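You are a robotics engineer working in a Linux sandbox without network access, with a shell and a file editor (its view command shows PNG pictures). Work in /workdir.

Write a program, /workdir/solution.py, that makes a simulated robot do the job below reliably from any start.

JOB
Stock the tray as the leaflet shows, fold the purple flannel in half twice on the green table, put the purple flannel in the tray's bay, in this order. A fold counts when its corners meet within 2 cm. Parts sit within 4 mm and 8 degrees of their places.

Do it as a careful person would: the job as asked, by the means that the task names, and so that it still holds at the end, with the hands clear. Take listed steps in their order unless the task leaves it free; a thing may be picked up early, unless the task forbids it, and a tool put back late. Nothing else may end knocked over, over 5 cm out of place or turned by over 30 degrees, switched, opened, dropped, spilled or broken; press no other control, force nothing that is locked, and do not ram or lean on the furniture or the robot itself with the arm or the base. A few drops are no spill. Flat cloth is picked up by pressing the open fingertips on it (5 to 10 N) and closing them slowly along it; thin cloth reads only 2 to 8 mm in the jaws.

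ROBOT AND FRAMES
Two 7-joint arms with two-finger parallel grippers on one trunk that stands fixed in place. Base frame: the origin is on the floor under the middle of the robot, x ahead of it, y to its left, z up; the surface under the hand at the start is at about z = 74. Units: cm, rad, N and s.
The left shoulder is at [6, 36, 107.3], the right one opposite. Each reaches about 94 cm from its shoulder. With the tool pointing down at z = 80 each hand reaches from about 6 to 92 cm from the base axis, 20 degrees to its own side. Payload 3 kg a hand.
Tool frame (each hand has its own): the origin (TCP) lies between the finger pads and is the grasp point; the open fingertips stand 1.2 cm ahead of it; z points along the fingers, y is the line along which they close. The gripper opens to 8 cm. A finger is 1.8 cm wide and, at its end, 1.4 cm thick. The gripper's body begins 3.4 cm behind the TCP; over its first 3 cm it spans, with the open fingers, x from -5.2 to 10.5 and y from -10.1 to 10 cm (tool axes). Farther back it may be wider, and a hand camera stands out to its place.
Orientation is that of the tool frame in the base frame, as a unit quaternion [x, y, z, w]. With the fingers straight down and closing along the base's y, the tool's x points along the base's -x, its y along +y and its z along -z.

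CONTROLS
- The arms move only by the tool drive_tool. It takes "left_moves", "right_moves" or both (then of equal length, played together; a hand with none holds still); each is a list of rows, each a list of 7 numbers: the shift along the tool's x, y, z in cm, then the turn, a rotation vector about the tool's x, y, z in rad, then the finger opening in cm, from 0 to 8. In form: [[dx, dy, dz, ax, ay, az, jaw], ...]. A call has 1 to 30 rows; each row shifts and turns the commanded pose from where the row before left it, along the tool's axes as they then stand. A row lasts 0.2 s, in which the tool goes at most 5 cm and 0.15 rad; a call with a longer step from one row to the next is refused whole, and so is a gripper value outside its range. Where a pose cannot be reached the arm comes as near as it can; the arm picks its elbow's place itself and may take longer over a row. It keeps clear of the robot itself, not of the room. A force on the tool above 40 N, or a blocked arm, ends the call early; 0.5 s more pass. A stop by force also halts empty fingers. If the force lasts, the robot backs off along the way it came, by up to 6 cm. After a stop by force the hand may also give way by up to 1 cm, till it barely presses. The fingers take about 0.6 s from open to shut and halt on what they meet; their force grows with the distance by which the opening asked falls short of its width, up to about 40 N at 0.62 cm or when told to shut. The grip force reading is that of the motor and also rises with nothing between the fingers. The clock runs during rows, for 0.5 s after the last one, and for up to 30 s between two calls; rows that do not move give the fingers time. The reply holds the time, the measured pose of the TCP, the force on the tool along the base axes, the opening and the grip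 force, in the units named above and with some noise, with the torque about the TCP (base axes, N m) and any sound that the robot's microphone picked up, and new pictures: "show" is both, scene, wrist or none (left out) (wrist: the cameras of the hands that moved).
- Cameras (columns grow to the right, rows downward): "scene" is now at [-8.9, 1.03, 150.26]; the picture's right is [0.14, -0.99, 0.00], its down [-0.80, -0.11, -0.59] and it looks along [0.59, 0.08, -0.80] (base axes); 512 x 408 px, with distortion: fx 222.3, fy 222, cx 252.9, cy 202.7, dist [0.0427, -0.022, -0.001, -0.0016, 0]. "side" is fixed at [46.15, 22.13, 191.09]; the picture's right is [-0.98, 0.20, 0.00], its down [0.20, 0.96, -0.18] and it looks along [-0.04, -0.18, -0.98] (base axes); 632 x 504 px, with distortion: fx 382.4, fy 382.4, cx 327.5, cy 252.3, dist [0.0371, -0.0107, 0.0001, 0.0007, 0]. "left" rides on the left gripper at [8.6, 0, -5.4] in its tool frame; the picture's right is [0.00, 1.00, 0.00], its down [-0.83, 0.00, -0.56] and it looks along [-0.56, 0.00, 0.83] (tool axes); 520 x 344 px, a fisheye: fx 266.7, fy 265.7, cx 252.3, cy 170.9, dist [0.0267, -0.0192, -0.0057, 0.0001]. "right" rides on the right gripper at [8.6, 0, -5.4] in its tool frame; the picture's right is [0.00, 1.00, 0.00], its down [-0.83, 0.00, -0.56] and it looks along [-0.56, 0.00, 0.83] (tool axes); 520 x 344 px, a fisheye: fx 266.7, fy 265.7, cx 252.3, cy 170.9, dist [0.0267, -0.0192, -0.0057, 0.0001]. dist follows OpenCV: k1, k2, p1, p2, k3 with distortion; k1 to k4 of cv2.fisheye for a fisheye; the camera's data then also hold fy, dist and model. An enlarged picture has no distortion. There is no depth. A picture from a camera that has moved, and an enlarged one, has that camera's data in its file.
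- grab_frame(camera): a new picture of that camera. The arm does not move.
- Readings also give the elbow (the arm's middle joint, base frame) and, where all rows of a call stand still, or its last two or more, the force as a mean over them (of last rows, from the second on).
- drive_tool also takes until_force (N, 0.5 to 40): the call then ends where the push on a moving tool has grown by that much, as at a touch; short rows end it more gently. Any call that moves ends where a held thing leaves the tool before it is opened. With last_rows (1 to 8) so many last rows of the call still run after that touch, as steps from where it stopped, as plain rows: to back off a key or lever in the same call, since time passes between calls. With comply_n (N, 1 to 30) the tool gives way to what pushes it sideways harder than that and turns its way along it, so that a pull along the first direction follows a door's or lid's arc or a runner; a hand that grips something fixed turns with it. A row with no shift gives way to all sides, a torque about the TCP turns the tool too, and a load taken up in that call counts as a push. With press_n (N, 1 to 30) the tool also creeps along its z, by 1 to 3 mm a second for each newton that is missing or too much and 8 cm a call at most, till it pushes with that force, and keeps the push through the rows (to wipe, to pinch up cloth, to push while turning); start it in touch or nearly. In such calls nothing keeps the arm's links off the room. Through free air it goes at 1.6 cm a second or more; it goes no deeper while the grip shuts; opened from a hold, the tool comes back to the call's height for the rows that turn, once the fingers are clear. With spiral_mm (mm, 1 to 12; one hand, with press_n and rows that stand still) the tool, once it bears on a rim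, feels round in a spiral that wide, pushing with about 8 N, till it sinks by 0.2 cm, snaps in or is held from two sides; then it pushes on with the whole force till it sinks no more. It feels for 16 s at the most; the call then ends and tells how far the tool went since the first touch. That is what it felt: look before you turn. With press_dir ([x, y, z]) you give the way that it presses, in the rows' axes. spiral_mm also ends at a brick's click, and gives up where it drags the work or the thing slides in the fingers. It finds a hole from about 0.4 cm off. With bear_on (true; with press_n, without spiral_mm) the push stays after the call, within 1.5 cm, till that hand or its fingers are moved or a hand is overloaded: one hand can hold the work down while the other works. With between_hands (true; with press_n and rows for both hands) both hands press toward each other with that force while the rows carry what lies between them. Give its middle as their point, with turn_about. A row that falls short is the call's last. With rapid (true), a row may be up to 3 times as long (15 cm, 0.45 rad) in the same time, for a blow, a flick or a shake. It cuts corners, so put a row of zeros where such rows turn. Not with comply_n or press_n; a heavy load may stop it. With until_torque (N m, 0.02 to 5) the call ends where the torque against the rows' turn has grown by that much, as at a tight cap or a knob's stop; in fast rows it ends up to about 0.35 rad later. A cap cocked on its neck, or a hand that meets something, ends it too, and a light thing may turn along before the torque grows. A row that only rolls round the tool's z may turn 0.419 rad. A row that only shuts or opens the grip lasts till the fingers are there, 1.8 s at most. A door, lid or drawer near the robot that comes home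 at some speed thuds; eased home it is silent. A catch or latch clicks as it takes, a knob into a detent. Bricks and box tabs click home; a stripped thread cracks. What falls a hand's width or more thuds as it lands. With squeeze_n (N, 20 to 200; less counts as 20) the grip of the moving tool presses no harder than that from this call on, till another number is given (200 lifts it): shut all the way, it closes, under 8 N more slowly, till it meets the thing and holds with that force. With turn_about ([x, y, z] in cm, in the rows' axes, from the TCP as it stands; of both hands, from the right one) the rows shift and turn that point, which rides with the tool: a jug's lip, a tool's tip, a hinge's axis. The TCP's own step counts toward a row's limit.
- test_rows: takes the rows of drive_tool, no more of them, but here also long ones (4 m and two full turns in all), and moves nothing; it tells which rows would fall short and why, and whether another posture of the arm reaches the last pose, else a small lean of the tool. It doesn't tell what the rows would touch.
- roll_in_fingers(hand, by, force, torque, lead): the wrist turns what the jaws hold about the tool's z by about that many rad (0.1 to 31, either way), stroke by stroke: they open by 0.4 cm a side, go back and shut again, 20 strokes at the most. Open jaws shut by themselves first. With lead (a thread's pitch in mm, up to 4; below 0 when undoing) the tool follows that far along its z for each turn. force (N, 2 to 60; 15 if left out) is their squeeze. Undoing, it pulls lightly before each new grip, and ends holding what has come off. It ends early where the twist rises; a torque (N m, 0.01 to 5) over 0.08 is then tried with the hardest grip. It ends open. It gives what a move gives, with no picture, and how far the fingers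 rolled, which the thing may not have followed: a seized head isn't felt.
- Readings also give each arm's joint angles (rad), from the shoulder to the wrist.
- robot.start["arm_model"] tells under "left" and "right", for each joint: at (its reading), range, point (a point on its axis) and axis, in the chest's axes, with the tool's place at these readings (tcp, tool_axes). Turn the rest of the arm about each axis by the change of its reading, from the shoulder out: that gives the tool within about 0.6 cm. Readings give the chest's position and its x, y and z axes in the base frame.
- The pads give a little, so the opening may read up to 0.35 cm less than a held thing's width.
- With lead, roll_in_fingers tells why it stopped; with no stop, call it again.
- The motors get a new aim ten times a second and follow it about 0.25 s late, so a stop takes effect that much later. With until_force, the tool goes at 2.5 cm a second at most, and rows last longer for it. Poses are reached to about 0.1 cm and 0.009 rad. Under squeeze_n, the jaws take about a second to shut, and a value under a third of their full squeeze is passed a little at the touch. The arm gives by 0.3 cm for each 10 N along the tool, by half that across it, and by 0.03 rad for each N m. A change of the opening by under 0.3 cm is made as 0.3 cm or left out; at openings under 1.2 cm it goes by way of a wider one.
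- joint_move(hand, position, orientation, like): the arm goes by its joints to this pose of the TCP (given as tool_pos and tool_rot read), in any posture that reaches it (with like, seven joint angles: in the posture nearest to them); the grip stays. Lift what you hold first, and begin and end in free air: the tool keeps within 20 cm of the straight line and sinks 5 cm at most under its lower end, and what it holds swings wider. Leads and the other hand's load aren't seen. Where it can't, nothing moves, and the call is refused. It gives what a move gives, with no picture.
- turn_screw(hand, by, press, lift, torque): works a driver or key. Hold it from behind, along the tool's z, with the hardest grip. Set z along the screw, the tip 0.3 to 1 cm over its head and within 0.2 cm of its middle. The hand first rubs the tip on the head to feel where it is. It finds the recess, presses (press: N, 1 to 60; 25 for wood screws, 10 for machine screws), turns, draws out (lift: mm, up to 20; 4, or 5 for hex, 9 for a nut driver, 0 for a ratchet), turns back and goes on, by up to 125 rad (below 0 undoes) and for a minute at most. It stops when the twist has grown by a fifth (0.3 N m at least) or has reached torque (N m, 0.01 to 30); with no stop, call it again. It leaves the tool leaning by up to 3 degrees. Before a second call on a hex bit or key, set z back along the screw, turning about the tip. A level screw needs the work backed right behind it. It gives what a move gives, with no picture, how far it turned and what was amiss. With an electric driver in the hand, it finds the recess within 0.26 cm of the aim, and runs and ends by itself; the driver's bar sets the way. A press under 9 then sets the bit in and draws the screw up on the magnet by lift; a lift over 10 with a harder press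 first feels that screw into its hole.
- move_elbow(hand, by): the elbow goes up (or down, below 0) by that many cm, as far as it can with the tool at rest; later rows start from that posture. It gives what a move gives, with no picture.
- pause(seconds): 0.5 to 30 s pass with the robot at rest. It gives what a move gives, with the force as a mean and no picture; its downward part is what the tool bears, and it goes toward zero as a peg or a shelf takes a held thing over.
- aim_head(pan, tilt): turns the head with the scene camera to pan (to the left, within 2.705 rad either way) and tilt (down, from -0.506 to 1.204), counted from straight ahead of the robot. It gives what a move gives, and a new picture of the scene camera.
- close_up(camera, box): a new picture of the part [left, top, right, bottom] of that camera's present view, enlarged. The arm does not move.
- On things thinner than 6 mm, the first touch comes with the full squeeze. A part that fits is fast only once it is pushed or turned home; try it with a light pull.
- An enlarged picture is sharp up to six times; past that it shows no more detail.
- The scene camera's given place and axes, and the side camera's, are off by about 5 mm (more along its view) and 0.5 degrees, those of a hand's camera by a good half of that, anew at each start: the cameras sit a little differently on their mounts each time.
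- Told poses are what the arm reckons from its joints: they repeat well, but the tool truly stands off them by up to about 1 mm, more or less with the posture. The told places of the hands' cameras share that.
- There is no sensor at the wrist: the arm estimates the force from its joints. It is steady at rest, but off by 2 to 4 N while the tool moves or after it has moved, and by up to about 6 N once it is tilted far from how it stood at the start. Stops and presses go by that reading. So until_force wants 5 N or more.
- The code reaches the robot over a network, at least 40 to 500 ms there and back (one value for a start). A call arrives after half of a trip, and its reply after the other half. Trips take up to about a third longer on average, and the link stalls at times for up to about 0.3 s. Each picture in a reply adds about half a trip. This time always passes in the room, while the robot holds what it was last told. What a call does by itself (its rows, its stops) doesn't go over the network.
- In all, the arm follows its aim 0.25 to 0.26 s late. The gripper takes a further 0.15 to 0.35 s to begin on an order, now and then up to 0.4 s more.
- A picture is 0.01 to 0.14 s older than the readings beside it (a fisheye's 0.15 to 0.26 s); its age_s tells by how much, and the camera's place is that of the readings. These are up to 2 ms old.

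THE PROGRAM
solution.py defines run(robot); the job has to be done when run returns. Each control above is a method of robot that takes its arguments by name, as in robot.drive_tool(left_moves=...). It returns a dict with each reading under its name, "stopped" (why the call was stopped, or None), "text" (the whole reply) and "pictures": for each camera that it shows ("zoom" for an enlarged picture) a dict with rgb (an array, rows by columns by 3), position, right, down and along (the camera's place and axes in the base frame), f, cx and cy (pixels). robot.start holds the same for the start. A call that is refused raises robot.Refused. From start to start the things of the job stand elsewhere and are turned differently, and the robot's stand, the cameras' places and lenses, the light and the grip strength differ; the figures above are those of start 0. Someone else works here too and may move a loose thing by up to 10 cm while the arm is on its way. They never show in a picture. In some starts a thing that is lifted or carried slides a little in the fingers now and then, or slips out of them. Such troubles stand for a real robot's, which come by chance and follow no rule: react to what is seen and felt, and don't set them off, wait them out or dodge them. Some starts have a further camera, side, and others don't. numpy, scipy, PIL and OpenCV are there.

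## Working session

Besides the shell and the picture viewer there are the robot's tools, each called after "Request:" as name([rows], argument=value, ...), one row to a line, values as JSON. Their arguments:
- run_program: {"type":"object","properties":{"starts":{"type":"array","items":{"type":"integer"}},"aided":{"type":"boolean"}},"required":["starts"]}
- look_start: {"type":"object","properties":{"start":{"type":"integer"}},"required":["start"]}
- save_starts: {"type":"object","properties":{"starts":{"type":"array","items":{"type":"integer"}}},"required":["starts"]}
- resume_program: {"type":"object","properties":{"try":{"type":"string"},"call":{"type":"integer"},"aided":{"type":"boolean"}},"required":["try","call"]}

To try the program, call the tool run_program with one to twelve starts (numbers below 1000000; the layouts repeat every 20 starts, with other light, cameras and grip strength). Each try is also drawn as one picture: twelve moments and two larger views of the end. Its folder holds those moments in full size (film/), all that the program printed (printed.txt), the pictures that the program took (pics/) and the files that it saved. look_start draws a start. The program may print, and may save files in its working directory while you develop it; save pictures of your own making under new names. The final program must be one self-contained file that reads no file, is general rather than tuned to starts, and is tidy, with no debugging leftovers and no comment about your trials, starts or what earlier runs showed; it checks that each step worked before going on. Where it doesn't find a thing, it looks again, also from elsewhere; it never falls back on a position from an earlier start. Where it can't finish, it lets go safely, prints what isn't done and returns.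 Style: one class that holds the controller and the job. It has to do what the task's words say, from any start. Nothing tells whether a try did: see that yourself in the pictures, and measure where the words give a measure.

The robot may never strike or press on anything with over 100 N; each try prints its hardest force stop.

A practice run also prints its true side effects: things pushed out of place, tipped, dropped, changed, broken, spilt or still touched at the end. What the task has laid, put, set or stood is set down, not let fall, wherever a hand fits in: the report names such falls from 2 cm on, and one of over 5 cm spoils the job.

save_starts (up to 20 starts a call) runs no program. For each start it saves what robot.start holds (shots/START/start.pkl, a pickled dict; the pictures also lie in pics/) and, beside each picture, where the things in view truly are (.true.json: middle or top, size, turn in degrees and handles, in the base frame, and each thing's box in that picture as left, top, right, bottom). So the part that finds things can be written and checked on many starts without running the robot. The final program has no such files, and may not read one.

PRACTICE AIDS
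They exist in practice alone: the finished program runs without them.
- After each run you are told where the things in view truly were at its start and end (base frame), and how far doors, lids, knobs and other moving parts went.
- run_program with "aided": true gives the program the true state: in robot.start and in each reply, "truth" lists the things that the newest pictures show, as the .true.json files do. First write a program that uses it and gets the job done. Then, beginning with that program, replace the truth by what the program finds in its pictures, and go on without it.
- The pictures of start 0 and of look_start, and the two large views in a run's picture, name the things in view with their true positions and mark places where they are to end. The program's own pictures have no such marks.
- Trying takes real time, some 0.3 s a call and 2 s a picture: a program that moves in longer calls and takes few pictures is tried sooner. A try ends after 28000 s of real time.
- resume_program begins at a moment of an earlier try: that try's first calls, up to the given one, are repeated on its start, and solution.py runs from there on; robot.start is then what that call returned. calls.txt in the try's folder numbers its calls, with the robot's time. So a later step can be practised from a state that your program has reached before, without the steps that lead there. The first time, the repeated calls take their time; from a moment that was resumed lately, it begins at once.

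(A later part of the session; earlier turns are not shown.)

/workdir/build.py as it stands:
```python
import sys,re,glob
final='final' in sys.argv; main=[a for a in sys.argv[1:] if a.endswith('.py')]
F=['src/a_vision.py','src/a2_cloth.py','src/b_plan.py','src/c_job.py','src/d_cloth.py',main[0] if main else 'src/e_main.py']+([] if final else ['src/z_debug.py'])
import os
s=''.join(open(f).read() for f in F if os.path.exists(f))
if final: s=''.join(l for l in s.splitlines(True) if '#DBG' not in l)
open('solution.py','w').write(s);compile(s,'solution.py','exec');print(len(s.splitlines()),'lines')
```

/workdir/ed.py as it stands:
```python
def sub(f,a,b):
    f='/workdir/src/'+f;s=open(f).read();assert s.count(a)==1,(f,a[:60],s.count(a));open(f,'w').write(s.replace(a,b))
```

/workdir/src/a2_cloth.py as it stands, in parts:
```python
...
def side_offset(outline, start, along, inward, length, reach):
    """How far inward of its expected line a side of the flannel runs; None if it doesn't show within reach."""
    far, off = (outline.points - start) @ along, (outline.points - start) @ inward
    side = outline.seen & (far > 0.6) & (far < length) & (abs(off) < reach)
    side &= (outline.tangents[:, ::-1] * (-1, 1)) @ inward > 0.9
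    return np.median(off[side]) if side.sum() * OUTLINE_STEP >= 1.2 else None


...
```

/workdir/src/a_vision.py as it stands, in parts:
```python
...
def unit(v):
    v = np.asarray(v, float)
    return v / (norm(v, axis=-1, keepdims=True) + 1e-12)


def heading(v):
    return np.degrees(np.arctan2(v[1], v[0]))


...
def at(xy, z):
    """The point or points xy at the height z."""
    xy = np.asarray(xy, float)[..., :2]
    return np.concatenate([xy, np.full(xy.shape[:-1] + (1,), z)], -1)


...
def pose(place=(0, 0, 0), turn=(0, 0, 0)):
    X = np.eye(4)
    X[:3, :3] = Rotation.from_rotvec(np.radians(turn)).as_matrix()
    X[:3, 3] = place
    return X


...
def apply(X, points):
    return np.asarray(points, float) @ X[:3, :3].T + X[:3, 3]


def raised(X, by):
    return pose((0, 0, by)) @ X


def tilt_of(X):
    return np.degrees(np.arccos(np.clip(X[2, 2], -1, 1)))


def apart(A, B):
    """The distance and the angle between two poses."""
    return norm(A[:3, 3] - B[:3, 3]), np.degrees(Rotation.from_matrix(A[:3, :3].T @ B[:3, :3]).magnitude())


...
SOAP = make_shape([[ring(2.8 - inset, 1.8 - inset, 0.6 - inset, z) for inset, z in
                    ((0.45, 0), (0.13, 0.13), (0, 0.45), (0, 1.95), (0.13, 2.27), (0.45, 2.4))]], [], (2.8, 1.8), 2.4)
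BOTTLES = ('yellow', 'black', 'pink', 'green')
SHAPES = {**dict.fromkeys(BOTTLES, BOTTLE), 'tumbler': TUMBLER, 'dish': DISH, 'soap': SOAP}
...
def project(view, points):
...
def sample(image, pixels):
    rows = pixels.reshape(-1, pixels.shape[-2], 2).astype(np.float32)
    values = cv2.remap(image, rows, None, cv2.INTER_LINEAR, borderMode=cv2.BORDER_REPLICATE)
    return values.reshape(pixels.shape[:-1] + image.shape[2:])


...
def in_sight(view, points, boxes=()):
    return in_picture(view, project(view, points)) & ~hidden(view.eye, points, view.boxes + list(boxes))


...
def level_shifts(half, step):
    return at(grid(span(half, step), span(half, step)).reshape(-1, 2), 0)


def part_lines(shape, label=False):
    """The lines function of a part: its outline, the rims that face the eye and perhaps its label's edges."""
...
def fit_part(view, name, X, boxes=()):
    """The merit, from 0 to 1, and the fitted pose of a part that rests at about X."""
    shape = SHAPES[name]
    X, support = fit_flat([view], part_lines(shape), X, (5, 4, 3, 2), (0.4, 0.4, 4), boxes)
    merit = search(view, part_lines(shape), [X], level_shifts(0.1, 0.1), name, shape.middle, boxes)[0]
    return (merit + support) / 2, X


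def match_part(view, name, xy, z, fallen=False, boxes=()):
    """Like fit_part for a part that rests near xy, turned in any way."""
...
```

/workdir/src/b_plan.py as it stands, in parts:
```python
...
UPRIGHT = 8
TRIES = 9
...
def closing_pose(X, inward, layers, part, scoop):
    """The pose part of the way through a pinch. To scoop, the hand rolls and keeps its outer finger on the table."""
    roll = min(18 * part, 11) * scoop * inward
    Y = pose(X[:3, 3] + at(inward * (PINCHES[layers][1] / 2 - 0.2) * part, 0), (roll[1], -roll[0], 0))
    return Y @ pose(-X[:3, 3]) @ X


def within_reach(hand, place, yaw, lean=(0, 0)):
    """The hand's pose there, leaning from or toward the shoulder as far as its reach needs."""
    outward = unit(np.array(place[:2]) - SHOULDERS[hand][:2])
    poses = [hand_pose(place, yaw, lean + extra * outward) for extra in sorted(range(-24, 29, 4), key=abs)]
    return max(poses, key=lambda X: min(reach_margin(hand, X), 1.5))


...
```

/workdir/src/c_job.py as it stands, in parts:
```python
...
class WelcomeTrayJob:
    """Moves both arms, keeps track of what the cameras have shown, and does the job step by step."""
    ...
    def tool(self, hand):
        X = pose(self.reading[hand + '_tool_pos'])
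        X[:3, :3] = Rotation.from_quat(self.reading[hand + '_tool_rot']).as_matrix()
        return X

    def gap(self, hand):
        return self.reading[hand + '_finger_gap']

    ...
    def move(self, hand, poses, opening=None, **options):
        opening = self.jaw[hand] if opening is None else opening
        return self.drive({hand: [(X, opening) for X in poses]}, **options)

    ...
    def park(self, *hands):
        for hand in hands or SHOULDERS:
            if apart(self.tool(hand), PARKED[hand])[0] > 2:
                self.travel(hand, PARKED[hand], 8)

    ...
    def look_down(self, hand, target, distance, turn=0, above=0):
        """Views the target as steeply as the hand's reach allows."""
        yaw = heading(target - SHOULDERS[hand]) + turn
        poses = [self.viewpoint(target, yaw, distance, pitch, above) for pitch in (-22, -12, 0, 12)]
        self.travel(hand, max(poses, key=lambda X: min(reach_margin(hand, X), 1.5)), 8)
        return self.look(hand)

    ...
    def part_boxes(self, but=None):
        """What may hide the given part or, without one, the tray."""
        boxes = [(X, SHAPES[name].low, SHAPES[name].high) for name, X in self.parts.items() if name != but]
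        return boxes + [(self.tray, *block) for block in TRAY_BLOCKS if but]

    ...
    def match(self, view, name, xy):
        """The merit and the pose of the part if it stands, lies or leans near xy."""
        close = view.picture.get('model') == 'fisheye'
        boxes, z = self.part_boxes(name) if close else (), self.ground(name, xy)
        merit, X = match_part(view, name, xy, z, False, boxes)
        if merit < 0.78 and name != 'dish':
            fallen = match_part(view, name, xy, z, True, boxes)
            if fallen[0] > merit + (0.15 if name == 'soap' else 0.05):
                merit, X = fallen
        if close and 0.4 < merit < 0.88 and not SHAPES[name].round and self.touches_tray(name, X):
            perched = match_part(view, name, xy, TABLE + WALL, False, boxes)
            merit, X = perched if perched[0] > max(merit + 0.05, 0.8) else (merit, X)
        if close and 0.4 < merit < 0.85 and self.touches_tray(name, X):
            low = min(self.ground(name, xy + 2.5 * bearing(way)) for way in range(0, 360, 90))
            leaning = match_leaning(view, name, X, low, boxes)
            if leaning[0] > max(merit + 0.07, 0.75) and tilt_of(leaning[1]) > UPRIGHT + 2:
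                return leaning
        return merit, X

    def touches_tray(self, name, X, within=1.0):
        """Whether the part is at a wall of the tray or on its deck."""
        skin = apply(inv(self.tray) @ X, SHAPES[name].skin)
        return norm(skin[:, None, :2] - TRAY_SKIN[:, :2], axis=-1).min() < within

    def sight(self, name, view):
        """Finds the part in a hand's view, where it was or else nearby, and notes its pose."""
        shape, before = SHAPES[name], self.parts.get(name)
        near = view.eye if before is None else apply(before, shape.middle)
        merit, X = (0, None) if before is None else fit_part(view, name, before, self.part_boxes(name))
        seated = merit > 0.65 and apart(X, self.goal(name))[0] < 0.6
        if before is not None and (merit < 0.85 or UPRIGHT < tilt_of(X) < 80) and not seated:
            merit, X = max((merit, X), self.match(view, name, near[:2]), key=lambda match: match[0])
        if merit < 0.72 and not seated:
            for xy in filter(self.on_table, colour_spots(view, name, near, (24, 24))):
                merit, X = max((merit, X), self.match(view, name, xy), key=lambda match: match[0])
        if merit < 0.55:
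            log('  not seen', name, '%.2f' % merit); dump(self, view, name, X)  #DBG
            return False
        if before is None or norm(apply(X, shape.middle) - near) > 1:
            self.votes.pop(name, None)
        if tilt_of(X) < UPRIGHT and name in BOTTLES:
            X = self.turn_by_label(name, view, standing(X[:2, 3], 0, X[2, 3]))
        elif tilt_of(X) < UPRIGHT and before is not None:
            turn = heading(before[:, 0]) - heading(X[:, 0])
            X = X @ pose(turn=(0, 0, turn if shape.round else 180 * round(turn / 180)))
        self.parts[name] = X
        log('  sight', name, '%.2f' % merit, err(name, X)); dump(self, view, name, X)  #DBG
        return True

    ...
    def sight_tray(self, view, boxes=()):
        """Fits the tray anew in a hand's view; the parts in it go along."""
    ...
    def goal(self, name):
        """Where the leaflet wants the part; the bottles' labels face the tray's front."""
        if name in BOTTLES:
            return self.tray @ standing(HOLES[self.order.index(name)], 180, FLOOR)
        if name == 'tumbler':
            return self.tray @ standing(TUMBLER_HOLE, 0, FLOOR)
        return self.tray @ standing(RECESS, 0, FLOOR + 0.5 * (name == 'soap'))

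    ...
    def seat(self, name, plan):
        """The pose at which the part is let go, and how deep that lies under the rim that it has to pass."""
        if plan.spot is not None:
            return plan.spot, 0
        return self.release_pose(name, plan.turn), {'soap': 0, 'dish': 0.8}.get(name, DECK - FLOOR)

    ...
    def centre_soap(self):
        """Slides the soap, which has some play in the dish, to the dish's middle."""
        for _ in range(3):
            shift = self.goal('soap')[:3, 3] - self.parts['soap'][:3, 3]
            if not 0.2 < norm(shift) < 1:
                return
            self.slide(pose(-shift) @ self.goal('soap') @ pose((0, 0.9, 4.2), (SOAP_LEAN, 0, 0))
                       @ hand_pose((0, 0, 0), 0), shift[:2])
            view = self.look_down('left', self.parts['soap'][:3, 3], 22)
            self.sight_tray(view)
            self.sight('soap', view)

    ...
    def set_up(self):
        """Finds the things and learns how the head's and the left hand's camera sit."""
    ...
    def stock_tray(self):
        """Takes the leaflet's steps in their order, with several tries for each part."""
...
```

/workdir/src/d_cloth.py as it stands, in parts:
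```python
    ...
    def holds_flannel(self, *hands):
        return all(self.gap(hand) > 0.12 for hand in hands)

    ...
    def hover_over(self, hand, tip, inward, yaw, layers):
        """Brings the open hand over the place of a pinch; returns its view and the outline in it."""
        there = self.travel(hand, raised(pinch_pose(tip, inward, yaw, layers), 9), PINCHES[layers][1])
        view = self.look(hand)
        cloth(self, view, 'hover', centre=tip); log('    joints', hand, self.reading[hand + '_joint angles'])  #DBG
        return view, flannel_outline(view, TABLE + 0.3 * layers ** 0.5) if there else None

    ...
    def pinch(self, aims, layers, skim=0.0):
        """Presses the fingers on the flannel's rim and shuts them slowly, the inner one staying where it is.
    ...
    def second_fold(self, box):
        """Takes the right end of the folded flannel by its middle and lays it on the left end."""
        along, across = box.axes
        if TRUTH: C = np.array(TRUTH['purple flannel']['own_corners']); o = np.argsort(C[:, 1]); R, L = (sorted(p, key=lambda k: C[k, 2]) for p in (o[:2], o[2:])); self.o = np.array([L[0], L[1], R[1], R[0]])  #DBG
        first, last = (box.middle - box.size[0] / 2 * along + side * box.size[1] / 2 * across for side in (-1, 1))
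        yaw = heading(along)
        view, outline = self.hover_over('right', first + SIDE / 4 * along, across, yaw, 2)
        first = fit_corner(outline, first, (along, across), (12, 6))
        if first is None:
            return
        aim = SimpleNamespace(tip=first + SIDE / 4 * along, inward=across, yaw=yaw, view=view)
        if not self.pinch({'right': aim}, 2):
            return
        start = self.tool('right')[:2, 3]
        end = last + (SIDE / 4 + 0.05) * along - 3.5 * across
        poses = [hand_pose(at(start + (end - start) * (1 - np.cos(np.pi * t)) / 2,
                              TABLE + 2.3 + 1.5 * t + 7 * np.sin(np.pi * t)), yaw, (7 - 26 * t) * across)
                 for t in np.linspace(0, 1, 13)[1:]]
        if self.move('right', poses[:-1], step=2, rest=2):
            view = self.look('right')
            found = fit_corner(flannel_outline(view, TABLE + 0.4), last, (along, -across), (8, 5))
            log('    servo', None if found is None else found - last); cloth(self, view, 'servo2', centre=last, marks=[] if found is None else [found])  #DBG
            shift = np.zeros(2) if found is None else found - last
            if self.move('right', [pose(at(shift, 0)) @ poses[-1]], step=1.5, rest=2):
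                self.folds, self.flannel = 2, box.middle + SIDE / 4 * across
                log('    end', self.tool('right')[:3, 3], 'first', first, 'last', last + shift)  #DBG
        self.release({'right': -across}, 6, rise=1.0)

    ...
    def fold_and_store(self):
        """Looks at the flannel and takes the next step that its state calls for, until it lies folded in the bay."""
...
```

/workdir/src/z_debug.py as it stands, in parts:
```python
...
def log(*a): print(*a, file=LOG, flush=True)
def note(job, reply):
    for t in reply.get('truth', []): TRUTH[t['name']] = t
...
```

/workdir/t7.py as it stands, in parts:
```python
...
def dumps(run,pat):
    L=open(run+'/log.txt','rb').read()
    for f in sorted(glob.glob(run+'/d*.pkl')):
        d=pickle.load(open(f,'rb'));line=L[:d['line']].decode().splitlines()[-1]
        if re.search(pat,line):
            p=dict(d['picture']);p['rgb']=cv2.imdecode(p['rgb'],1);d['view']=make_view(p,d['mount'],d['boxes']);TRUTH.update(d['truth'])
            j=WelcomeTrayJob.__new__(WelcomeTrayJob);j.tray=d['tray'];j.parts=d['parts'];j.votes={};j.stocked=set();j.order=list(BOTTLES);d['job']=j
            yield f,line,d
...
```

```bash
cd /workdir; python3 dv.py runs/043_start158 'sight soap' 6; sed -n 330,587p src/a_vision.py | grep -n "^def " 
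```

```text
d058.pkl   sight soap 0.72 E[ 0.03 -0.06  0.  ] y0 t0/0
d063.pkl   sight soap 0.89 E[-0.05 -0.12  0.  ] y0 t0/0
d065.pkl   sight soap 0.74 E[-0.09 -0.43  0.  ] y0 t0/0
d067.pkl   sight soap 0.88 E[-0.19 -0.1   1.7 ] y-0 t0/0
d068.pkl   sight soap 0.83 E[ 0.29 -0.06  0.  ] y3 t0/0
d069.pkl   sight soap 0.84 E[ 0.26 -0.11  0.  ] y3 t0/0
31:def fit_flat(views, lines, X, reaches, spread=(0.5, 0.5, 4), boxes=()):
40:def search(view, lines, poses, shifts, colour=None, middle=None, boxes=()):
66:def level_shifts(half, step):
70:def part_lines(shape, label=False):
98:def overrun(view, name, X, boxes):
105:def tray_lines(view, X):
109:def label_votes(view, X, boxes=()):
129:def label_turn(votes):
136:def resting_poses(shape, xy, z, fallen):
147:def colour_spots(view, name, centre, half, boxes=()):
165:def fit_part(view, name, X, boxes=()):
173:def match_part(view, name, xy, z, fallen=False, boxes=()):
185:def match_leaning(view, name, resting, z, boxes=()):
202:def find_tray(view):
219:def find_leaflet(view):
238:def read_leaflet(view, leaflet):
```

View /workdir/v/a.png

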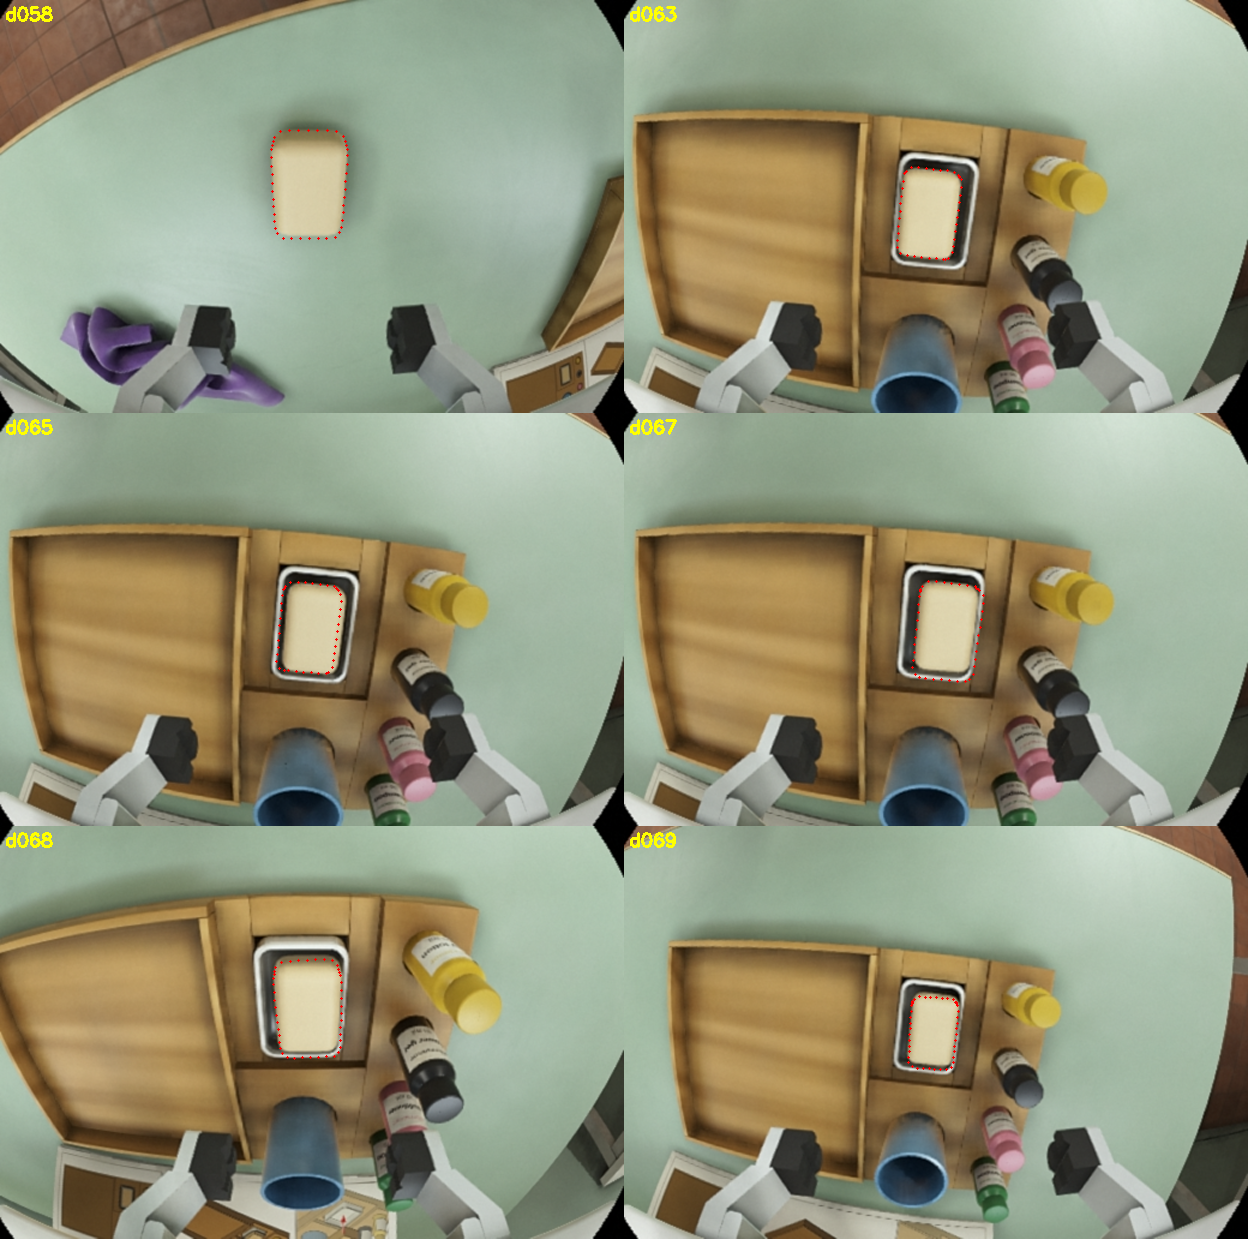

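```bash
cd /workdir; python3 - <<'EOF'
from ed import sub
sub('c_job.py',"""        merit, X = match_part(view, name, xy, z, False, boxes)
        if merit < 0.78 and name != 'dish':
""","""        merit, X = match_part(view, name, xy, z, False, boxes)
        if close and self.seated(name, merit, X):
            return merit, X
        if merit < 0.78 and name != 'dish':
""")
sub('c_job.py',"""    def touches_tray(self, name, X, within=1.0):""","""    def seated(self, name, merit, X):
        return merit > 0.65 and apart(X, self.goal(name))[0] < 0.6

    def touches_tray(self, name, X, within=1.0):""")
sub('c_job.py',"""        seated = merit > 0.65 and apart(X, self.goal(name))[0] < 0.6
        if before is not None and (merit < 0.85 or UPRIGHT < tilt_of(X) < 80) and not seated:
""","""        seated = self.seated(name, merit, X)
        if before is not None and (merit < 0.85 or UPRIGHT < tilt_of(X) < 80) and (name == 'soap' or not seated):
""")
sub('c_job.py',"""            view = self.look_down('left', self.parts['soap'][:3, 3], 22)
            self.sight_tray(view)
""","""            self.parts['soap'] = pose(0.8 * shift) @ self.parts['soap']
            view = self.look_down('left', self.parts['soap'][:3, 3], 22)
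            self.sight_tray(view)
""")
EOF
python3 build.py; cat > t54.py <<'EOF'
exec(open('t7.py').read().split("if __name__")[0])
import io,contextlib
E=[]
for run in sys.argv[1:]:
    for f,line,d in dumps(run,'sight soap'):
        j=d['job'];j.order=list(BOTTLES);t=np.array(TRUTH['guest soap']['centre']);g=j.goal('soap')
        if norm(t-apply(g,SOAP.middle))>1: continue
        res=[]
        for dy in (-.35,0,.35):
            j.parts['soap']=g@pose((0,dy,0))
            with contextlib.redirect_stdout(io.StringIO()) as o: j.sight('soap',d['view'])
            e=apply(j.parts['soap'],SOAP.middle)-t;res.append((e,o.getvalue().split()[2]))
            E.append(e)
        if max(norm(e) for e,_ in res)>.25: print(run[-3:],f[-8:-4],(t-apply(g,SOAP.middle))[:2],*['%s %s'%r for r in res])
E=np.array(E);print(len(E),E.mean(0),E.std(0))
EOF
time python3 t54.py runs/043_start* runs/042_start*
```

```text
2162 lines
154 d051 [-0.08  0.03] [ 0.05 -0.32  0.  ] 0.88 [0.05 0.   0.  ] 0.95 [0.05 0.01 0.  ] 0.95
154 d083 [-0.05  0.05] [ 0.02 -0.33  0.  ] 0.87 [0.03 0.   0.  ] 0.96 [0.03 0.   0.  ] 0.96
156 d068 [0.04 0.1 ] [ 0.03 -0.3   0.  ] 0.88 [ 0.03 -0.3   0.  ] 0.88 [ 0.02 -0.15  0.  ] 0.94
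158 d067 [0.1  0.45] [-0.19 -0.1   1.7 ] 0.88 [-0.1  -0.15  0.  ] 0.95 [-0.1  -0.14  0.  ] 0.96
158 d068 [0.1  0.45] [ 0.3  -0.06  0.  ] 0.83 [ 0.3  -0.17  0.  ] 0.90 [ 0.29 -0.06  0.  ] 0.83
158 d070 [0.1  0.45] [-0.16  0.37  1.7 ] 0.94 [-0.16  0.37  1.7 ] 0.94 [-0.11 -0.03  0.  ] 0.74
158 d072 [0.1  0.45] [ 0.27 -0.03  0.  ] 0.80 [ 0.27 -0.11  0.  ] 0.84 [ 0.27 -0.03  0.  ] 0.83Traceback (most recent call last):
  File "/workdir/t54.py", line 11, in <module>
    with contextlib.redirect_stdout(io.StringIO()) as o: j.sight('soap',d['view'])
                                                         ~~~~~~~^^^^^^^^^^^^^^^^^^
  File "<string>", line 1136, in sight
  File "<string>", line 1096, in on_table
AttributeError: 'WelcomeTrayJob' object has no attribute 'front'

real	0m6.406s
user	0m6.107s
sys	0m0.262s
```

```bash
cd /workdir; sed -n 360,530p src/a_vision.py
```

```text
def fit_flat(views, lines, X, reaches, spread=(0.5, 0.5, 4), boxes=()):
    """Fits the place and yaw of a thing that rests at about X."""
    def place(x):
        return pose(X[:3, 3] + at(x, 0), (0, 0, x[2])) @ pose(-X[:3, 3]) @ X

    x, support = fit_edges(views, lines, place, spread, reaches, boxes)
    return place(x), support


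def search(view, lines, poses, shifts, colour=None, middle=None, boxes=()):
    """Tries each pose with each shift; returns the best by contrast across its lines and colour within them."""
    best = (-1.0, poses[0])
    step = np.sort(norm(shifts - shifts[0], axis=1))[1]
    for X in poses:
        points, tangents = lines(view, X)
        points, tangents = apply(X, points), tangents @ X[:3, :3].T
        seen = ~hidden(view.eye, points, view.boxes + list(boxes))
        if seen.sum() < 10:
            continue
        points, tangents = points[seen], tangents[seen]
        across = pixels_and_normals(view, points, tangents)[1]
        across *= max(1.2, 0.7 * step * view.picture['f'] / norm(points.mean(0) - view.eye))
        pixels = project(view, points + shifts[:, None])
        merit = np.minimum(norm(sample(view.tone, pixels + across) - sample(view.tone, pixels - across), axis=-1)
                           / 0.15, 1)
        if colour:
            inner = 0.75 * points + 0.25 * apply(X, middle) + shifts[:, None]
            merit = 0.6 * merit + 0.4 * sample(view.colours[colour], project(view, inner))
        inside = in_picture(view, pixels)
        merit = (merit * inside).sum(1) / np.maximum(inside.sum(1), 0.6 * len(seen))
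        if merit.max() > best[0]:
            best = (merit.max(), pose(shifts[merit.argmax()]) @ X)
    return best


def level_shifts(half, step):
    return at(grid(span(half, step), span(half, step)).reshape(-1, 2), 0)


def part_lines(shape, label=False):
    """The lines function of a part: its outline, the rims that face the eye and perhaps its label's edges."""
    def lines(view, X):
        eye = apply(inv(X), view.eye)
        look = unit(shape.middle - eye)
        plane = np.linalg.svd(look[None])[2][1:]

        def flat(points):
            return ((points - eye) @ plane.T / ((points - eye) @ look)[:, None] * 1000).astype(np.float32)

        found, nearer = [], []
        for piece in sorted(shape.pieces, key=lambda piece: norm(piece.mean(0) - eye)):
            hull = piece[cv2.convexHull(flat(piece), returnPoints=False).ravel()]
            points, tangents = trace(hull, int(np.clip(8 * np.ptp(piece, axis=0).max(), 24, 56)))
            free = [all(cv2.pointPolygonTest(other, tuple(map(float, p)), False) < 0 for other in nearer)
                    for p in flat(points)]
            found.append((points[free], tangents[free]))
            nearer.append(flat(hull))
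        found += [trace(rim, 28) for rim in shape.rims if eye[2] > rim[0, 2] + 0.5]
        if label:
            arc = LABEL_RADIUS * bearing(np.linspace(-LABEL_ARC, LABEL_ARC, 20)).T
            points, tangents = trace(np.vstack([at(arc, LABEL_LOW), at(arc[::-1], LABEL_HIGH)]), 60)
            facing = (unit(points[:, :2]) * unit(eye[:2] - points[:, :2])).sum(1) > 0.35
            found.append((points[facing], tangents[facing]))
        return joined(found)
    return lines


def overrun(view, name, X, boxes):
    """The share of a bottle's foot, if it were at X, beyond which the bottle's colour goes on."""
    points = part_lines(BOTTLE)(view, X)[0]
    beyond = apply(X, points[points[:, 2] < 0.3] - 0.8 * UP)
    return share(view, name, beyond, boxes).mean() if name in BOTTLES and len(beyond) else 0.0


def tray_lines(view, X):
    return TRAY_EDGES


def label_votes(view, X, boxes=()):
    """For each whole degree, how well the view agrees with the label of the bottle at X facing that way."""
    angles = np.arange(360.0)
    around = LABEL_RADIUS * bearing(angles).T

    def band(heights):
        points = apply(X, np.stack([at(around, z) for z in heights]))
        return np.median(sample(view.tone, project(view, points)), axis=0), in_sight(view, points, boxes).all(0)

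    (paper, paper_seen), (bare, bare_seen) = band(np.linspace(4.4, 5.3, 10)), band(np.linspace(5.68, 5.9, 3))
    rays = apply(inv(X), view.eye) - at(around, 5)
    toward = (unit(around) * rays[:, :2]).sum(1)
    seen = paper_seen & bare_seen & (toward > 0.35 * norm(rays[:, :2], axis=1)) & (toward > 0.2 * norm(rays, axis=1))
    if not seen.any():
        return np.zeros(len(angles))
    contrast = (paper - bare).max(1) + 0.6 * np.ptp(np.log(paper / bare), axis=1)
    vote = np.clip(2 * contrast / max(0.1, 0.5 * np.percentile(contrast[seen], 90)) - 2, -1, 1) * seen
    return np.where(abs(wrap(angles[:, None] - angles)) < LABEL_ARC, 1, -1) @ vote


def label_turn(votes):
    """The turn that the votes ask for, and how far off it may be."""
    likely = np.flatnonzero(votes >= votes.max() - 4)
    turn = heading(bearing(likely).sum(1))
    return turn, abs(wrap(likely - turn)).max()


def resting_poses(shape, xy, z, fallen):
    """The ways in which a part can rest with its middle over xy."""
    if not fallen:
        return [standing(xy, yaw, z) for yaw in ([0] if shape.round else range(0, 180, 10))]
    if shape.round:
        return [standing(xy, yaw, z + shape.half[1]) @ pose(turn=(0, 90, 0)) @ pose(-shape.middle)
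                for yaw in range(0, 360, 12)]
    return [standing(xy, yaw, z + shape.half[1]) @ pose(turn=(90, 0, 0)) @ pose(-shape.middle)
            for yaw in range(0, 180, 10)]


def colour_spots(view, name, centre, half, boxes=()):
    """Places on the table, best first, where the view shows a patch of that part's colour and size."""
    shape, cell = SHAPES[name], 0.4
    points = at(grid(span(half[0], cell), span(half[1], cell)) + centre[:2], TABLE + 0.6 * shape.height)
    pixels, seen = project(view, points), in_sight(view, points, boxes)
    own = sample(view.colours[name], pixels) * seen
    if name in ('soap', 'dish'):
        level = sample(view.colour[..., 2], pixels)
        glare = (level - cv2.GaussianBlur(level, (0, 0), 4 / cell)) / 0.3
        own = np.maximum(own, np.clip(glare, 0, 0.6) * sample(view.colours['table'], pixels) * seen)
    ground = sample(view.colours['table'] + view.colours['wood'] + view.colours['flannel'], pixels)
    size = 0.6 * shape.half[1] / cell
    merit = ((cv2.GaussianBlur(own, (0, 0), size) - cv2.GaussianBlur(own, (0, 0), 3.5 * size))
             * np.minimum(cv2.GaussianBlur(ground, (0, 0), 3 / cell) / 0.5, 1))
    peaks = np.argwhere((merit == cv2.dilate(merit, np.ones((15, 15), np.uint8))) & (merit > 0.08))
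    return [points[tuple(peak)][:2] for peak in sorted(peaks, key=lambda peak: -merit[tuple(peak)])[:3]]


def fit_part(view, name, X, boxes=()):
    """The merit, from 0 to 1, and the fitted pose of a part that rests at about X."""
    shape = SHAPES[name]
    X, support = fit_flat([view], part_lines(shape), X, (5, 4, 3, 2), (0.4, 0.4, 4), boxes)
    merit = search(view, part_lines(shape), [X], level_shifts(0.1, 0.1), name, shape.middle, boxes)[0]
    return (merit + support) / 2, X


def match_part(view, name, xy, z, fallen=False, boxes=()):
    """Like fit_part for a part that rests near xy, turned in any way."""
    shape = SHAPES[name]
    lines = part_lines(shape)
    X = search(view, lines, resting_poses(shape, xy, z, fallen), level_shifts(2.1, 0.3), name, shape.middle, boxes)[1]
    ends = [X]
    if fallen and shape.round:
        ends.append(X @ pose(shape.middle, (180, 0, 0)) @ pose(-shape.middle))
    starts = [search(view, lines, [X], level_shifts(0.6, 0.1), name, shape.middle, boxes)[1] for X in ends]
    return max((fit_part(view, name, X, boxes) for X in starts), key=lambda match: match[0])


def match_leaning(view, name, resting, z, boxes=()):
    """Like match_part for a part that has one end on the level z and the other propped up."""
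    shape = SHAPES[name]
    lines, middle, poses = part_lines(shape), apply(resting, shape.middle), []
    for yaw, way, lean in itertools.product(span(20, 10), range(0, 360, 45), (16, 32)):
        X = pose(middle, at(lean * bearing(way), 0)) @ pose(turn=(0, 0, yaw)) @ pose(-middle) @ resting
        poses.append(raised(X, z - apply(X, np.vstack(shape.pieces))[:, 2].min()))
    start = search(view, lines, poses, level_shifts(2.1, 0.3), name, shape.middle, boxes)[1]
    middle = apply(start, shape.middle)

    def place(x):
        return pose(middle + x[:3], x[3:]) @ pose(-middle) @ start

    X = place(fit_edges([view], lines, place, (0.4, 0.4, 0.2, 6, 6, 6), (6, 5, 4, 3, 2), boxes)[0])
    return fit_part(view, name, X, boxes)
```

```bash
cd /workdir; cat > t55.py <<'EOF'
exec(open('t7.py').read().split("if __name__")[0])
def soap_in_dish(view, seat, boxes=()):
    points = part_lines(SOAP)(view, seat)[0]
    outward = at(unit(points[:, :2] ** 5 / np.array(SOAP.half) ** 6), 0)
    shifts = level_shifts(0.8, 0.05)
    inside, outside = (sample(view.colours['soap'], project(view, apply(seat, points + way * outward) + shifts[:, None])) for way in (-W, W))
    contrast = ((inside - outside) * in_sight(view, apply(seat, points), boxes)).mean(1)
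    return contrast.max(), pose(shifts[contrast.argmax()]) @ seat
D=[]
for run in sys.argv[1:]:
    for f,line,d in dumps(run,'sight soap'):
        j=d['job'];j.order=list(BOTTLES);t=np.array(TRUTH['guest soap']['centre']);g=j.goal('soap')
        if norm(t-apply(g,SOAP.middle))<1 and TRUTH['guest soap']['tilt']<5: D.append((run[-3:]+f[-9:-4],d['view'],g,t,j.part_boxes('soap'),apply(d['X'],SOAP.middle)-t))
print(len(D),'old',np.mean([d[5] for d in D],0),np.std([d[5] for d in D],0))
for W in (.12,.2,.3):
    E=[]
    for n,v,g,t,b,e0 in D:
        m,X=soap_in_dish(v,g,b);e=apply(X,SOAP.middle)-t;E.append((*e[:2],m))
        if norm(e[:2])>.27 and W==.2: print(n,e,'%.2f'%m,e0)
    E=np.array(E);print(W,E.mean(0),E.std(0),np.percentile(E[:,2],(0,5,20)))
EOF
time python3 t55.py runs/04[0-3]_start*
```

```text
157 old [-0.02 -0.04  0.06] [0.12 0.16 0.33]
0.12 [-0.03 -0.    0.46] [0.07 0.08 0.09] [0.25 0.3  0.39]
0.2 [-0.04  0.03  0.53] [0.08 0.09 0.08] [0.33 0.38 0.45]
0.3 [-0.05  0.07  0.58] [0.12 0.1  0.08] [0.29 0.45 0.53]
real	0m30.255s
user	0m27.080s
sys	0m2.544s
```

```bash
cd /workdir; python3 - <<'EOF'
from ed import sub
sub('a_vision.py',"""def match_part(view, name, xy, z, fallen=False, boxes=()):""",'''def fit_soap_in_dish(view, seat, boxes=()):
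    """Like fit_part for the soap near its seat. Its colour tells its place, as the dish's rim has edges close by."""
    points, shifts = part_lines(SOAP)(view, seat)[0], level_shifts(0.8, 0.05)
    outward = 0.16 * at(unit(points[:, :2] ** 5 / np.array(SOAP.half) ** 6), 0)
    inside, outside = (sample(view.colours['soap'], project(view, apply(seat, points + way * outward) + shifts[:, None]))
                       for way in (-1, 1))
    start = pose(shifts[((inside - outside) @ in_sight(view, apply(seat, points), boxes)).argmax()]) @ seat
    merit, X = fit_part(view, 'soap', start, boxes)
    return merit, pose(start[:3, 3] - X[:3, 3]) @ X


def match_part(view, name, xy, z, fallen=False, boxes=()):''')
sub('c_job.py',"""        seated = self.seated(name, merit, X)
        if before is not None and (merit < 0.85 or UPRIGHT < tilt_of(X) < 80) and (name == 'soap' or not seated):
""","""        if name == 'soap' and 'dish' in self.stocked and norm((near - self.goal(name)[:3, 3])[:2]) < 1.2:
            merit, X = fit_soap_in_dish(view, self.goal(name), self.part_boxes(name))
        seated = self.seated(name, merit, X)
        if before is not None and (merit < 0.85 or UPRIGHT < tilt_of(X) < 80) and not seated:
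""")
sub('c_job.py',"""            self.parts['soap'] = pose(0.8 * shift) @ self.parts['soap']
""","")
sub('c_job.py',"return merit > 0.65 and apart(X, self.goal(name))[0] < 0.6","return merit > 0.65 and apart(X, self.goal(name))[0] < (0.9 if name == 'soap' else 0.6)")
EOF
python3 build.py; sed -i "s/j=d\['job'\];j.order/j=d['job'];j.front=20;j.left=99;j.stocked={'dish'};j.order/; s/for dy in (-.35,0,.35)/for dy in (0,)/; s/        res=\[\]/        res=[];j.parts.setdefault('dish',j.goal('dish'))/; s/>1: continue/>2.5: continue/; s/>.25: print(/>.22 or TRUTH['guest soap']['tilt']>4 or float(res[0][1])<.72: print(TRUTH['guest soap']['tilt'],/" t54.py; time python3 t54.py runs/04[0-3]_start* runs/03[0-5]_start* 2>&1 | tail -40
```

```text
2174 lines
0 121 d048 [-0.03 -0.25] [0.03 0.   0.  ] 0.70
0 135 d046 [0.16 0.01] [-0.21 -0.11  0.  ] 0.97
0 t98 d058 [-0.09 -0.27] [-0.16 -0.18  0.  ] 0.89
0 137 d048 [ 0.17 -0.02] [-0.22 -0.03  0.  ] 0.98
0 161 d049 [-0.18 -0.34] [-0.07  0.24  0.  ] 0.92
0 t76 d237 [-0.31 -2.09] [-0.56  0.12  1.7 ] 0.93
0 t76 d239 [-0.31 -2.09] [-0.57  0.1   1.7 ] 0.91
0 t76 d240 [-0.31 -2.09] [-0.65  0.14  1.7 ] 0.89
0 t76 d241 [-0.31 -2.09] [-0.56  0.11  1.7 ] 0.91
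0 t76 d251 [-0.31 -2.09] [-0.15 -0.22  1.7 ] 0.88
0 t76 d252 [-0.31 -2.09] [-0.58  0.12  1.7 ] 0.88
0 t93 d106 [-0.03 -0.13] [-0.02  0.23  0.  ] 0.95
250 [-0.04  0.02  0.04] [0.11 0.08 0.26]
real	0m45.744s
user	0m44.404s
sys	0m0.818s
```

```bash
cd /workdir; python3 - <<'EOF'
from ed import sub
sub('b_plan.py',"roll = min(18 * part, 11) * scoop * inward","roll = np.clip(18 * part - 3, 0, 11) * scoop * inward")
sub('d_cloth.py',"""R, L = (sorted(p, key=lambda k: C[k, 2]) for p in (o[:2], o[2:])); self.o = np.array([L[0], L[1], R[1], R[0]])  #DBG""",
"""a, b = o[2:]; c = (2 * b - a) % 4; d = (2 * a - b) % 4; self.o = np.array([a, b, c, d] if C[b, 2] - C[a, 2] + C[c, 2] - C[d, 2] > 0 else [b, a, d, c])  #DBG""")
EOF
cat > m_path.py <<'EOF'

    def tr(self, tag):
        self.robot_note = self.robot.grab_frame(camera='left'); note(self, self.robot_note)
        C = apply(inv(self.tray), np.array(TRUTH['purple flannel']['own_corners'])[self.o])
        log('  ~%s G%.2f' % (tag, norm(C[:, None, :2] - C[None, :, :2], axis=-1).max()), C.round(2).tolist(), 'gap', self.gap('left'))
        return C

    def put_in_bay(self, box):
        along, across = box.axes
        tip = box.middle - box.size[1] / 2 * across
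        self.park('right')
        self.sight_tray(self.look_down('left', self.tray[:3, 3], 32))
        view, outline = self.hover_over('left', tip, across, 0, 4)
        offset = outline and side_offset(outline, tip - 6 * along, along, across, 12, 2.2)
        if offset is None or not self.pinch(
                {'left': SimpleNamespace(tip=tip + offset * across, inward=across, view=view, yaw=0)}, 4):
            return
        start = self.tool('left')
        x, y, _ = apply(inv(self.tray), start[:3, 3])
        def P(*L):
            return [within_reach('left', apply(self.tray, (0, y, z)), heading(self.tray[:, 0]), -lean * self.tray[:2, 1]) for y, z, lean in L]
        self.tr('shut'); r = np.random.default_rng(int(self.scene.rgb.sum())); U = lambda a, b: round(r.uniform(a, b), 2)
        self.move('left', [raised(start, 1)] + P((y + 1, 7, 6), (y + 2, 12, 0)), step=1.3, rest=1); self.tr('up')
        self.move('left', P((y + 2, 17.5, 0)), step=2, rest=4); self.tr('hang')
        n = 0; t0 = self.reading['t']
        while self.holds_flannel('left') and (self.reading['t'] < 640 or n < 6):
            n += 1
            if r.random() < 0.62:
                y0, s1, s2, lean, step = U(-16.8, -14.5), U(0.5, 1.8), U(0.7, 1.2), int(r.choice((0, 0, 15, -15))), float(r.choice((1.3, 3)))
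                y1 = y0 + 4 * s1
                path = [(y1, 11.5, lean), (min(y1 + 6.5 * s2, -2.5), 5, lean)]
                log('TRIAL F', y0, s1, s2, lean, step)
                self.move('left', P((y0, 17.5, lean), (y0, 15.5, lean)), step=2.5, rest=4)
                if n % 4 == 1: self.tr('pre')
            else:
                zw, y1, yf, step = U(9, 13.5), U(-15.5, -9.5), U(-6.5, -4), 1.3
                path = [(-23, zw, 0), (y1, zw, 0), ((y1 + 1.2 * yf) / 2.2, (zw + 5) / 2 - 0.3, 0), (yf, 5, 0)]
                log('TRIAL W', zw, y1, yf)
                self.move('left', P((-27, 17.5, 0), (-26, 13, 0)), step=3, rest=2)
                if n % 3 == 1:
                    self.move('left', P(*path[:2]), step=step, rest=0); self.tr('pre'); path = path[2:]
            self.move('left', P(*path), step=step, rest=2)
            self.tr('down')
            self.move('left', P((-8, 11, 0), (-12, 17.5, 0)), step=3, rest=0)
        log('TRIALS', n, self.reading['t'] - t0)
        raise LookupError('done')

    def do(self):
        try:
            self.set_up()
            need = [n for n in SHAPES if n not in self.parts or self.parts[n][1, 3] < self.tray[1, 3] - 11]
            need += ['dish'] * ('soap' in need)
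            self.tries.update({n: TRIES for n in SHAPES if n not in need})
            self.stock_tray(); CAP[0] = 640 + 70
            self.fold_and_store()
        except LookupError as e:
            log('END', e, self.reading['t'])


def run(robot):
    WelcomeTrayJob(robot).do()
EOF
python3 build.py m_path.py
```

```text
2200 lines
```

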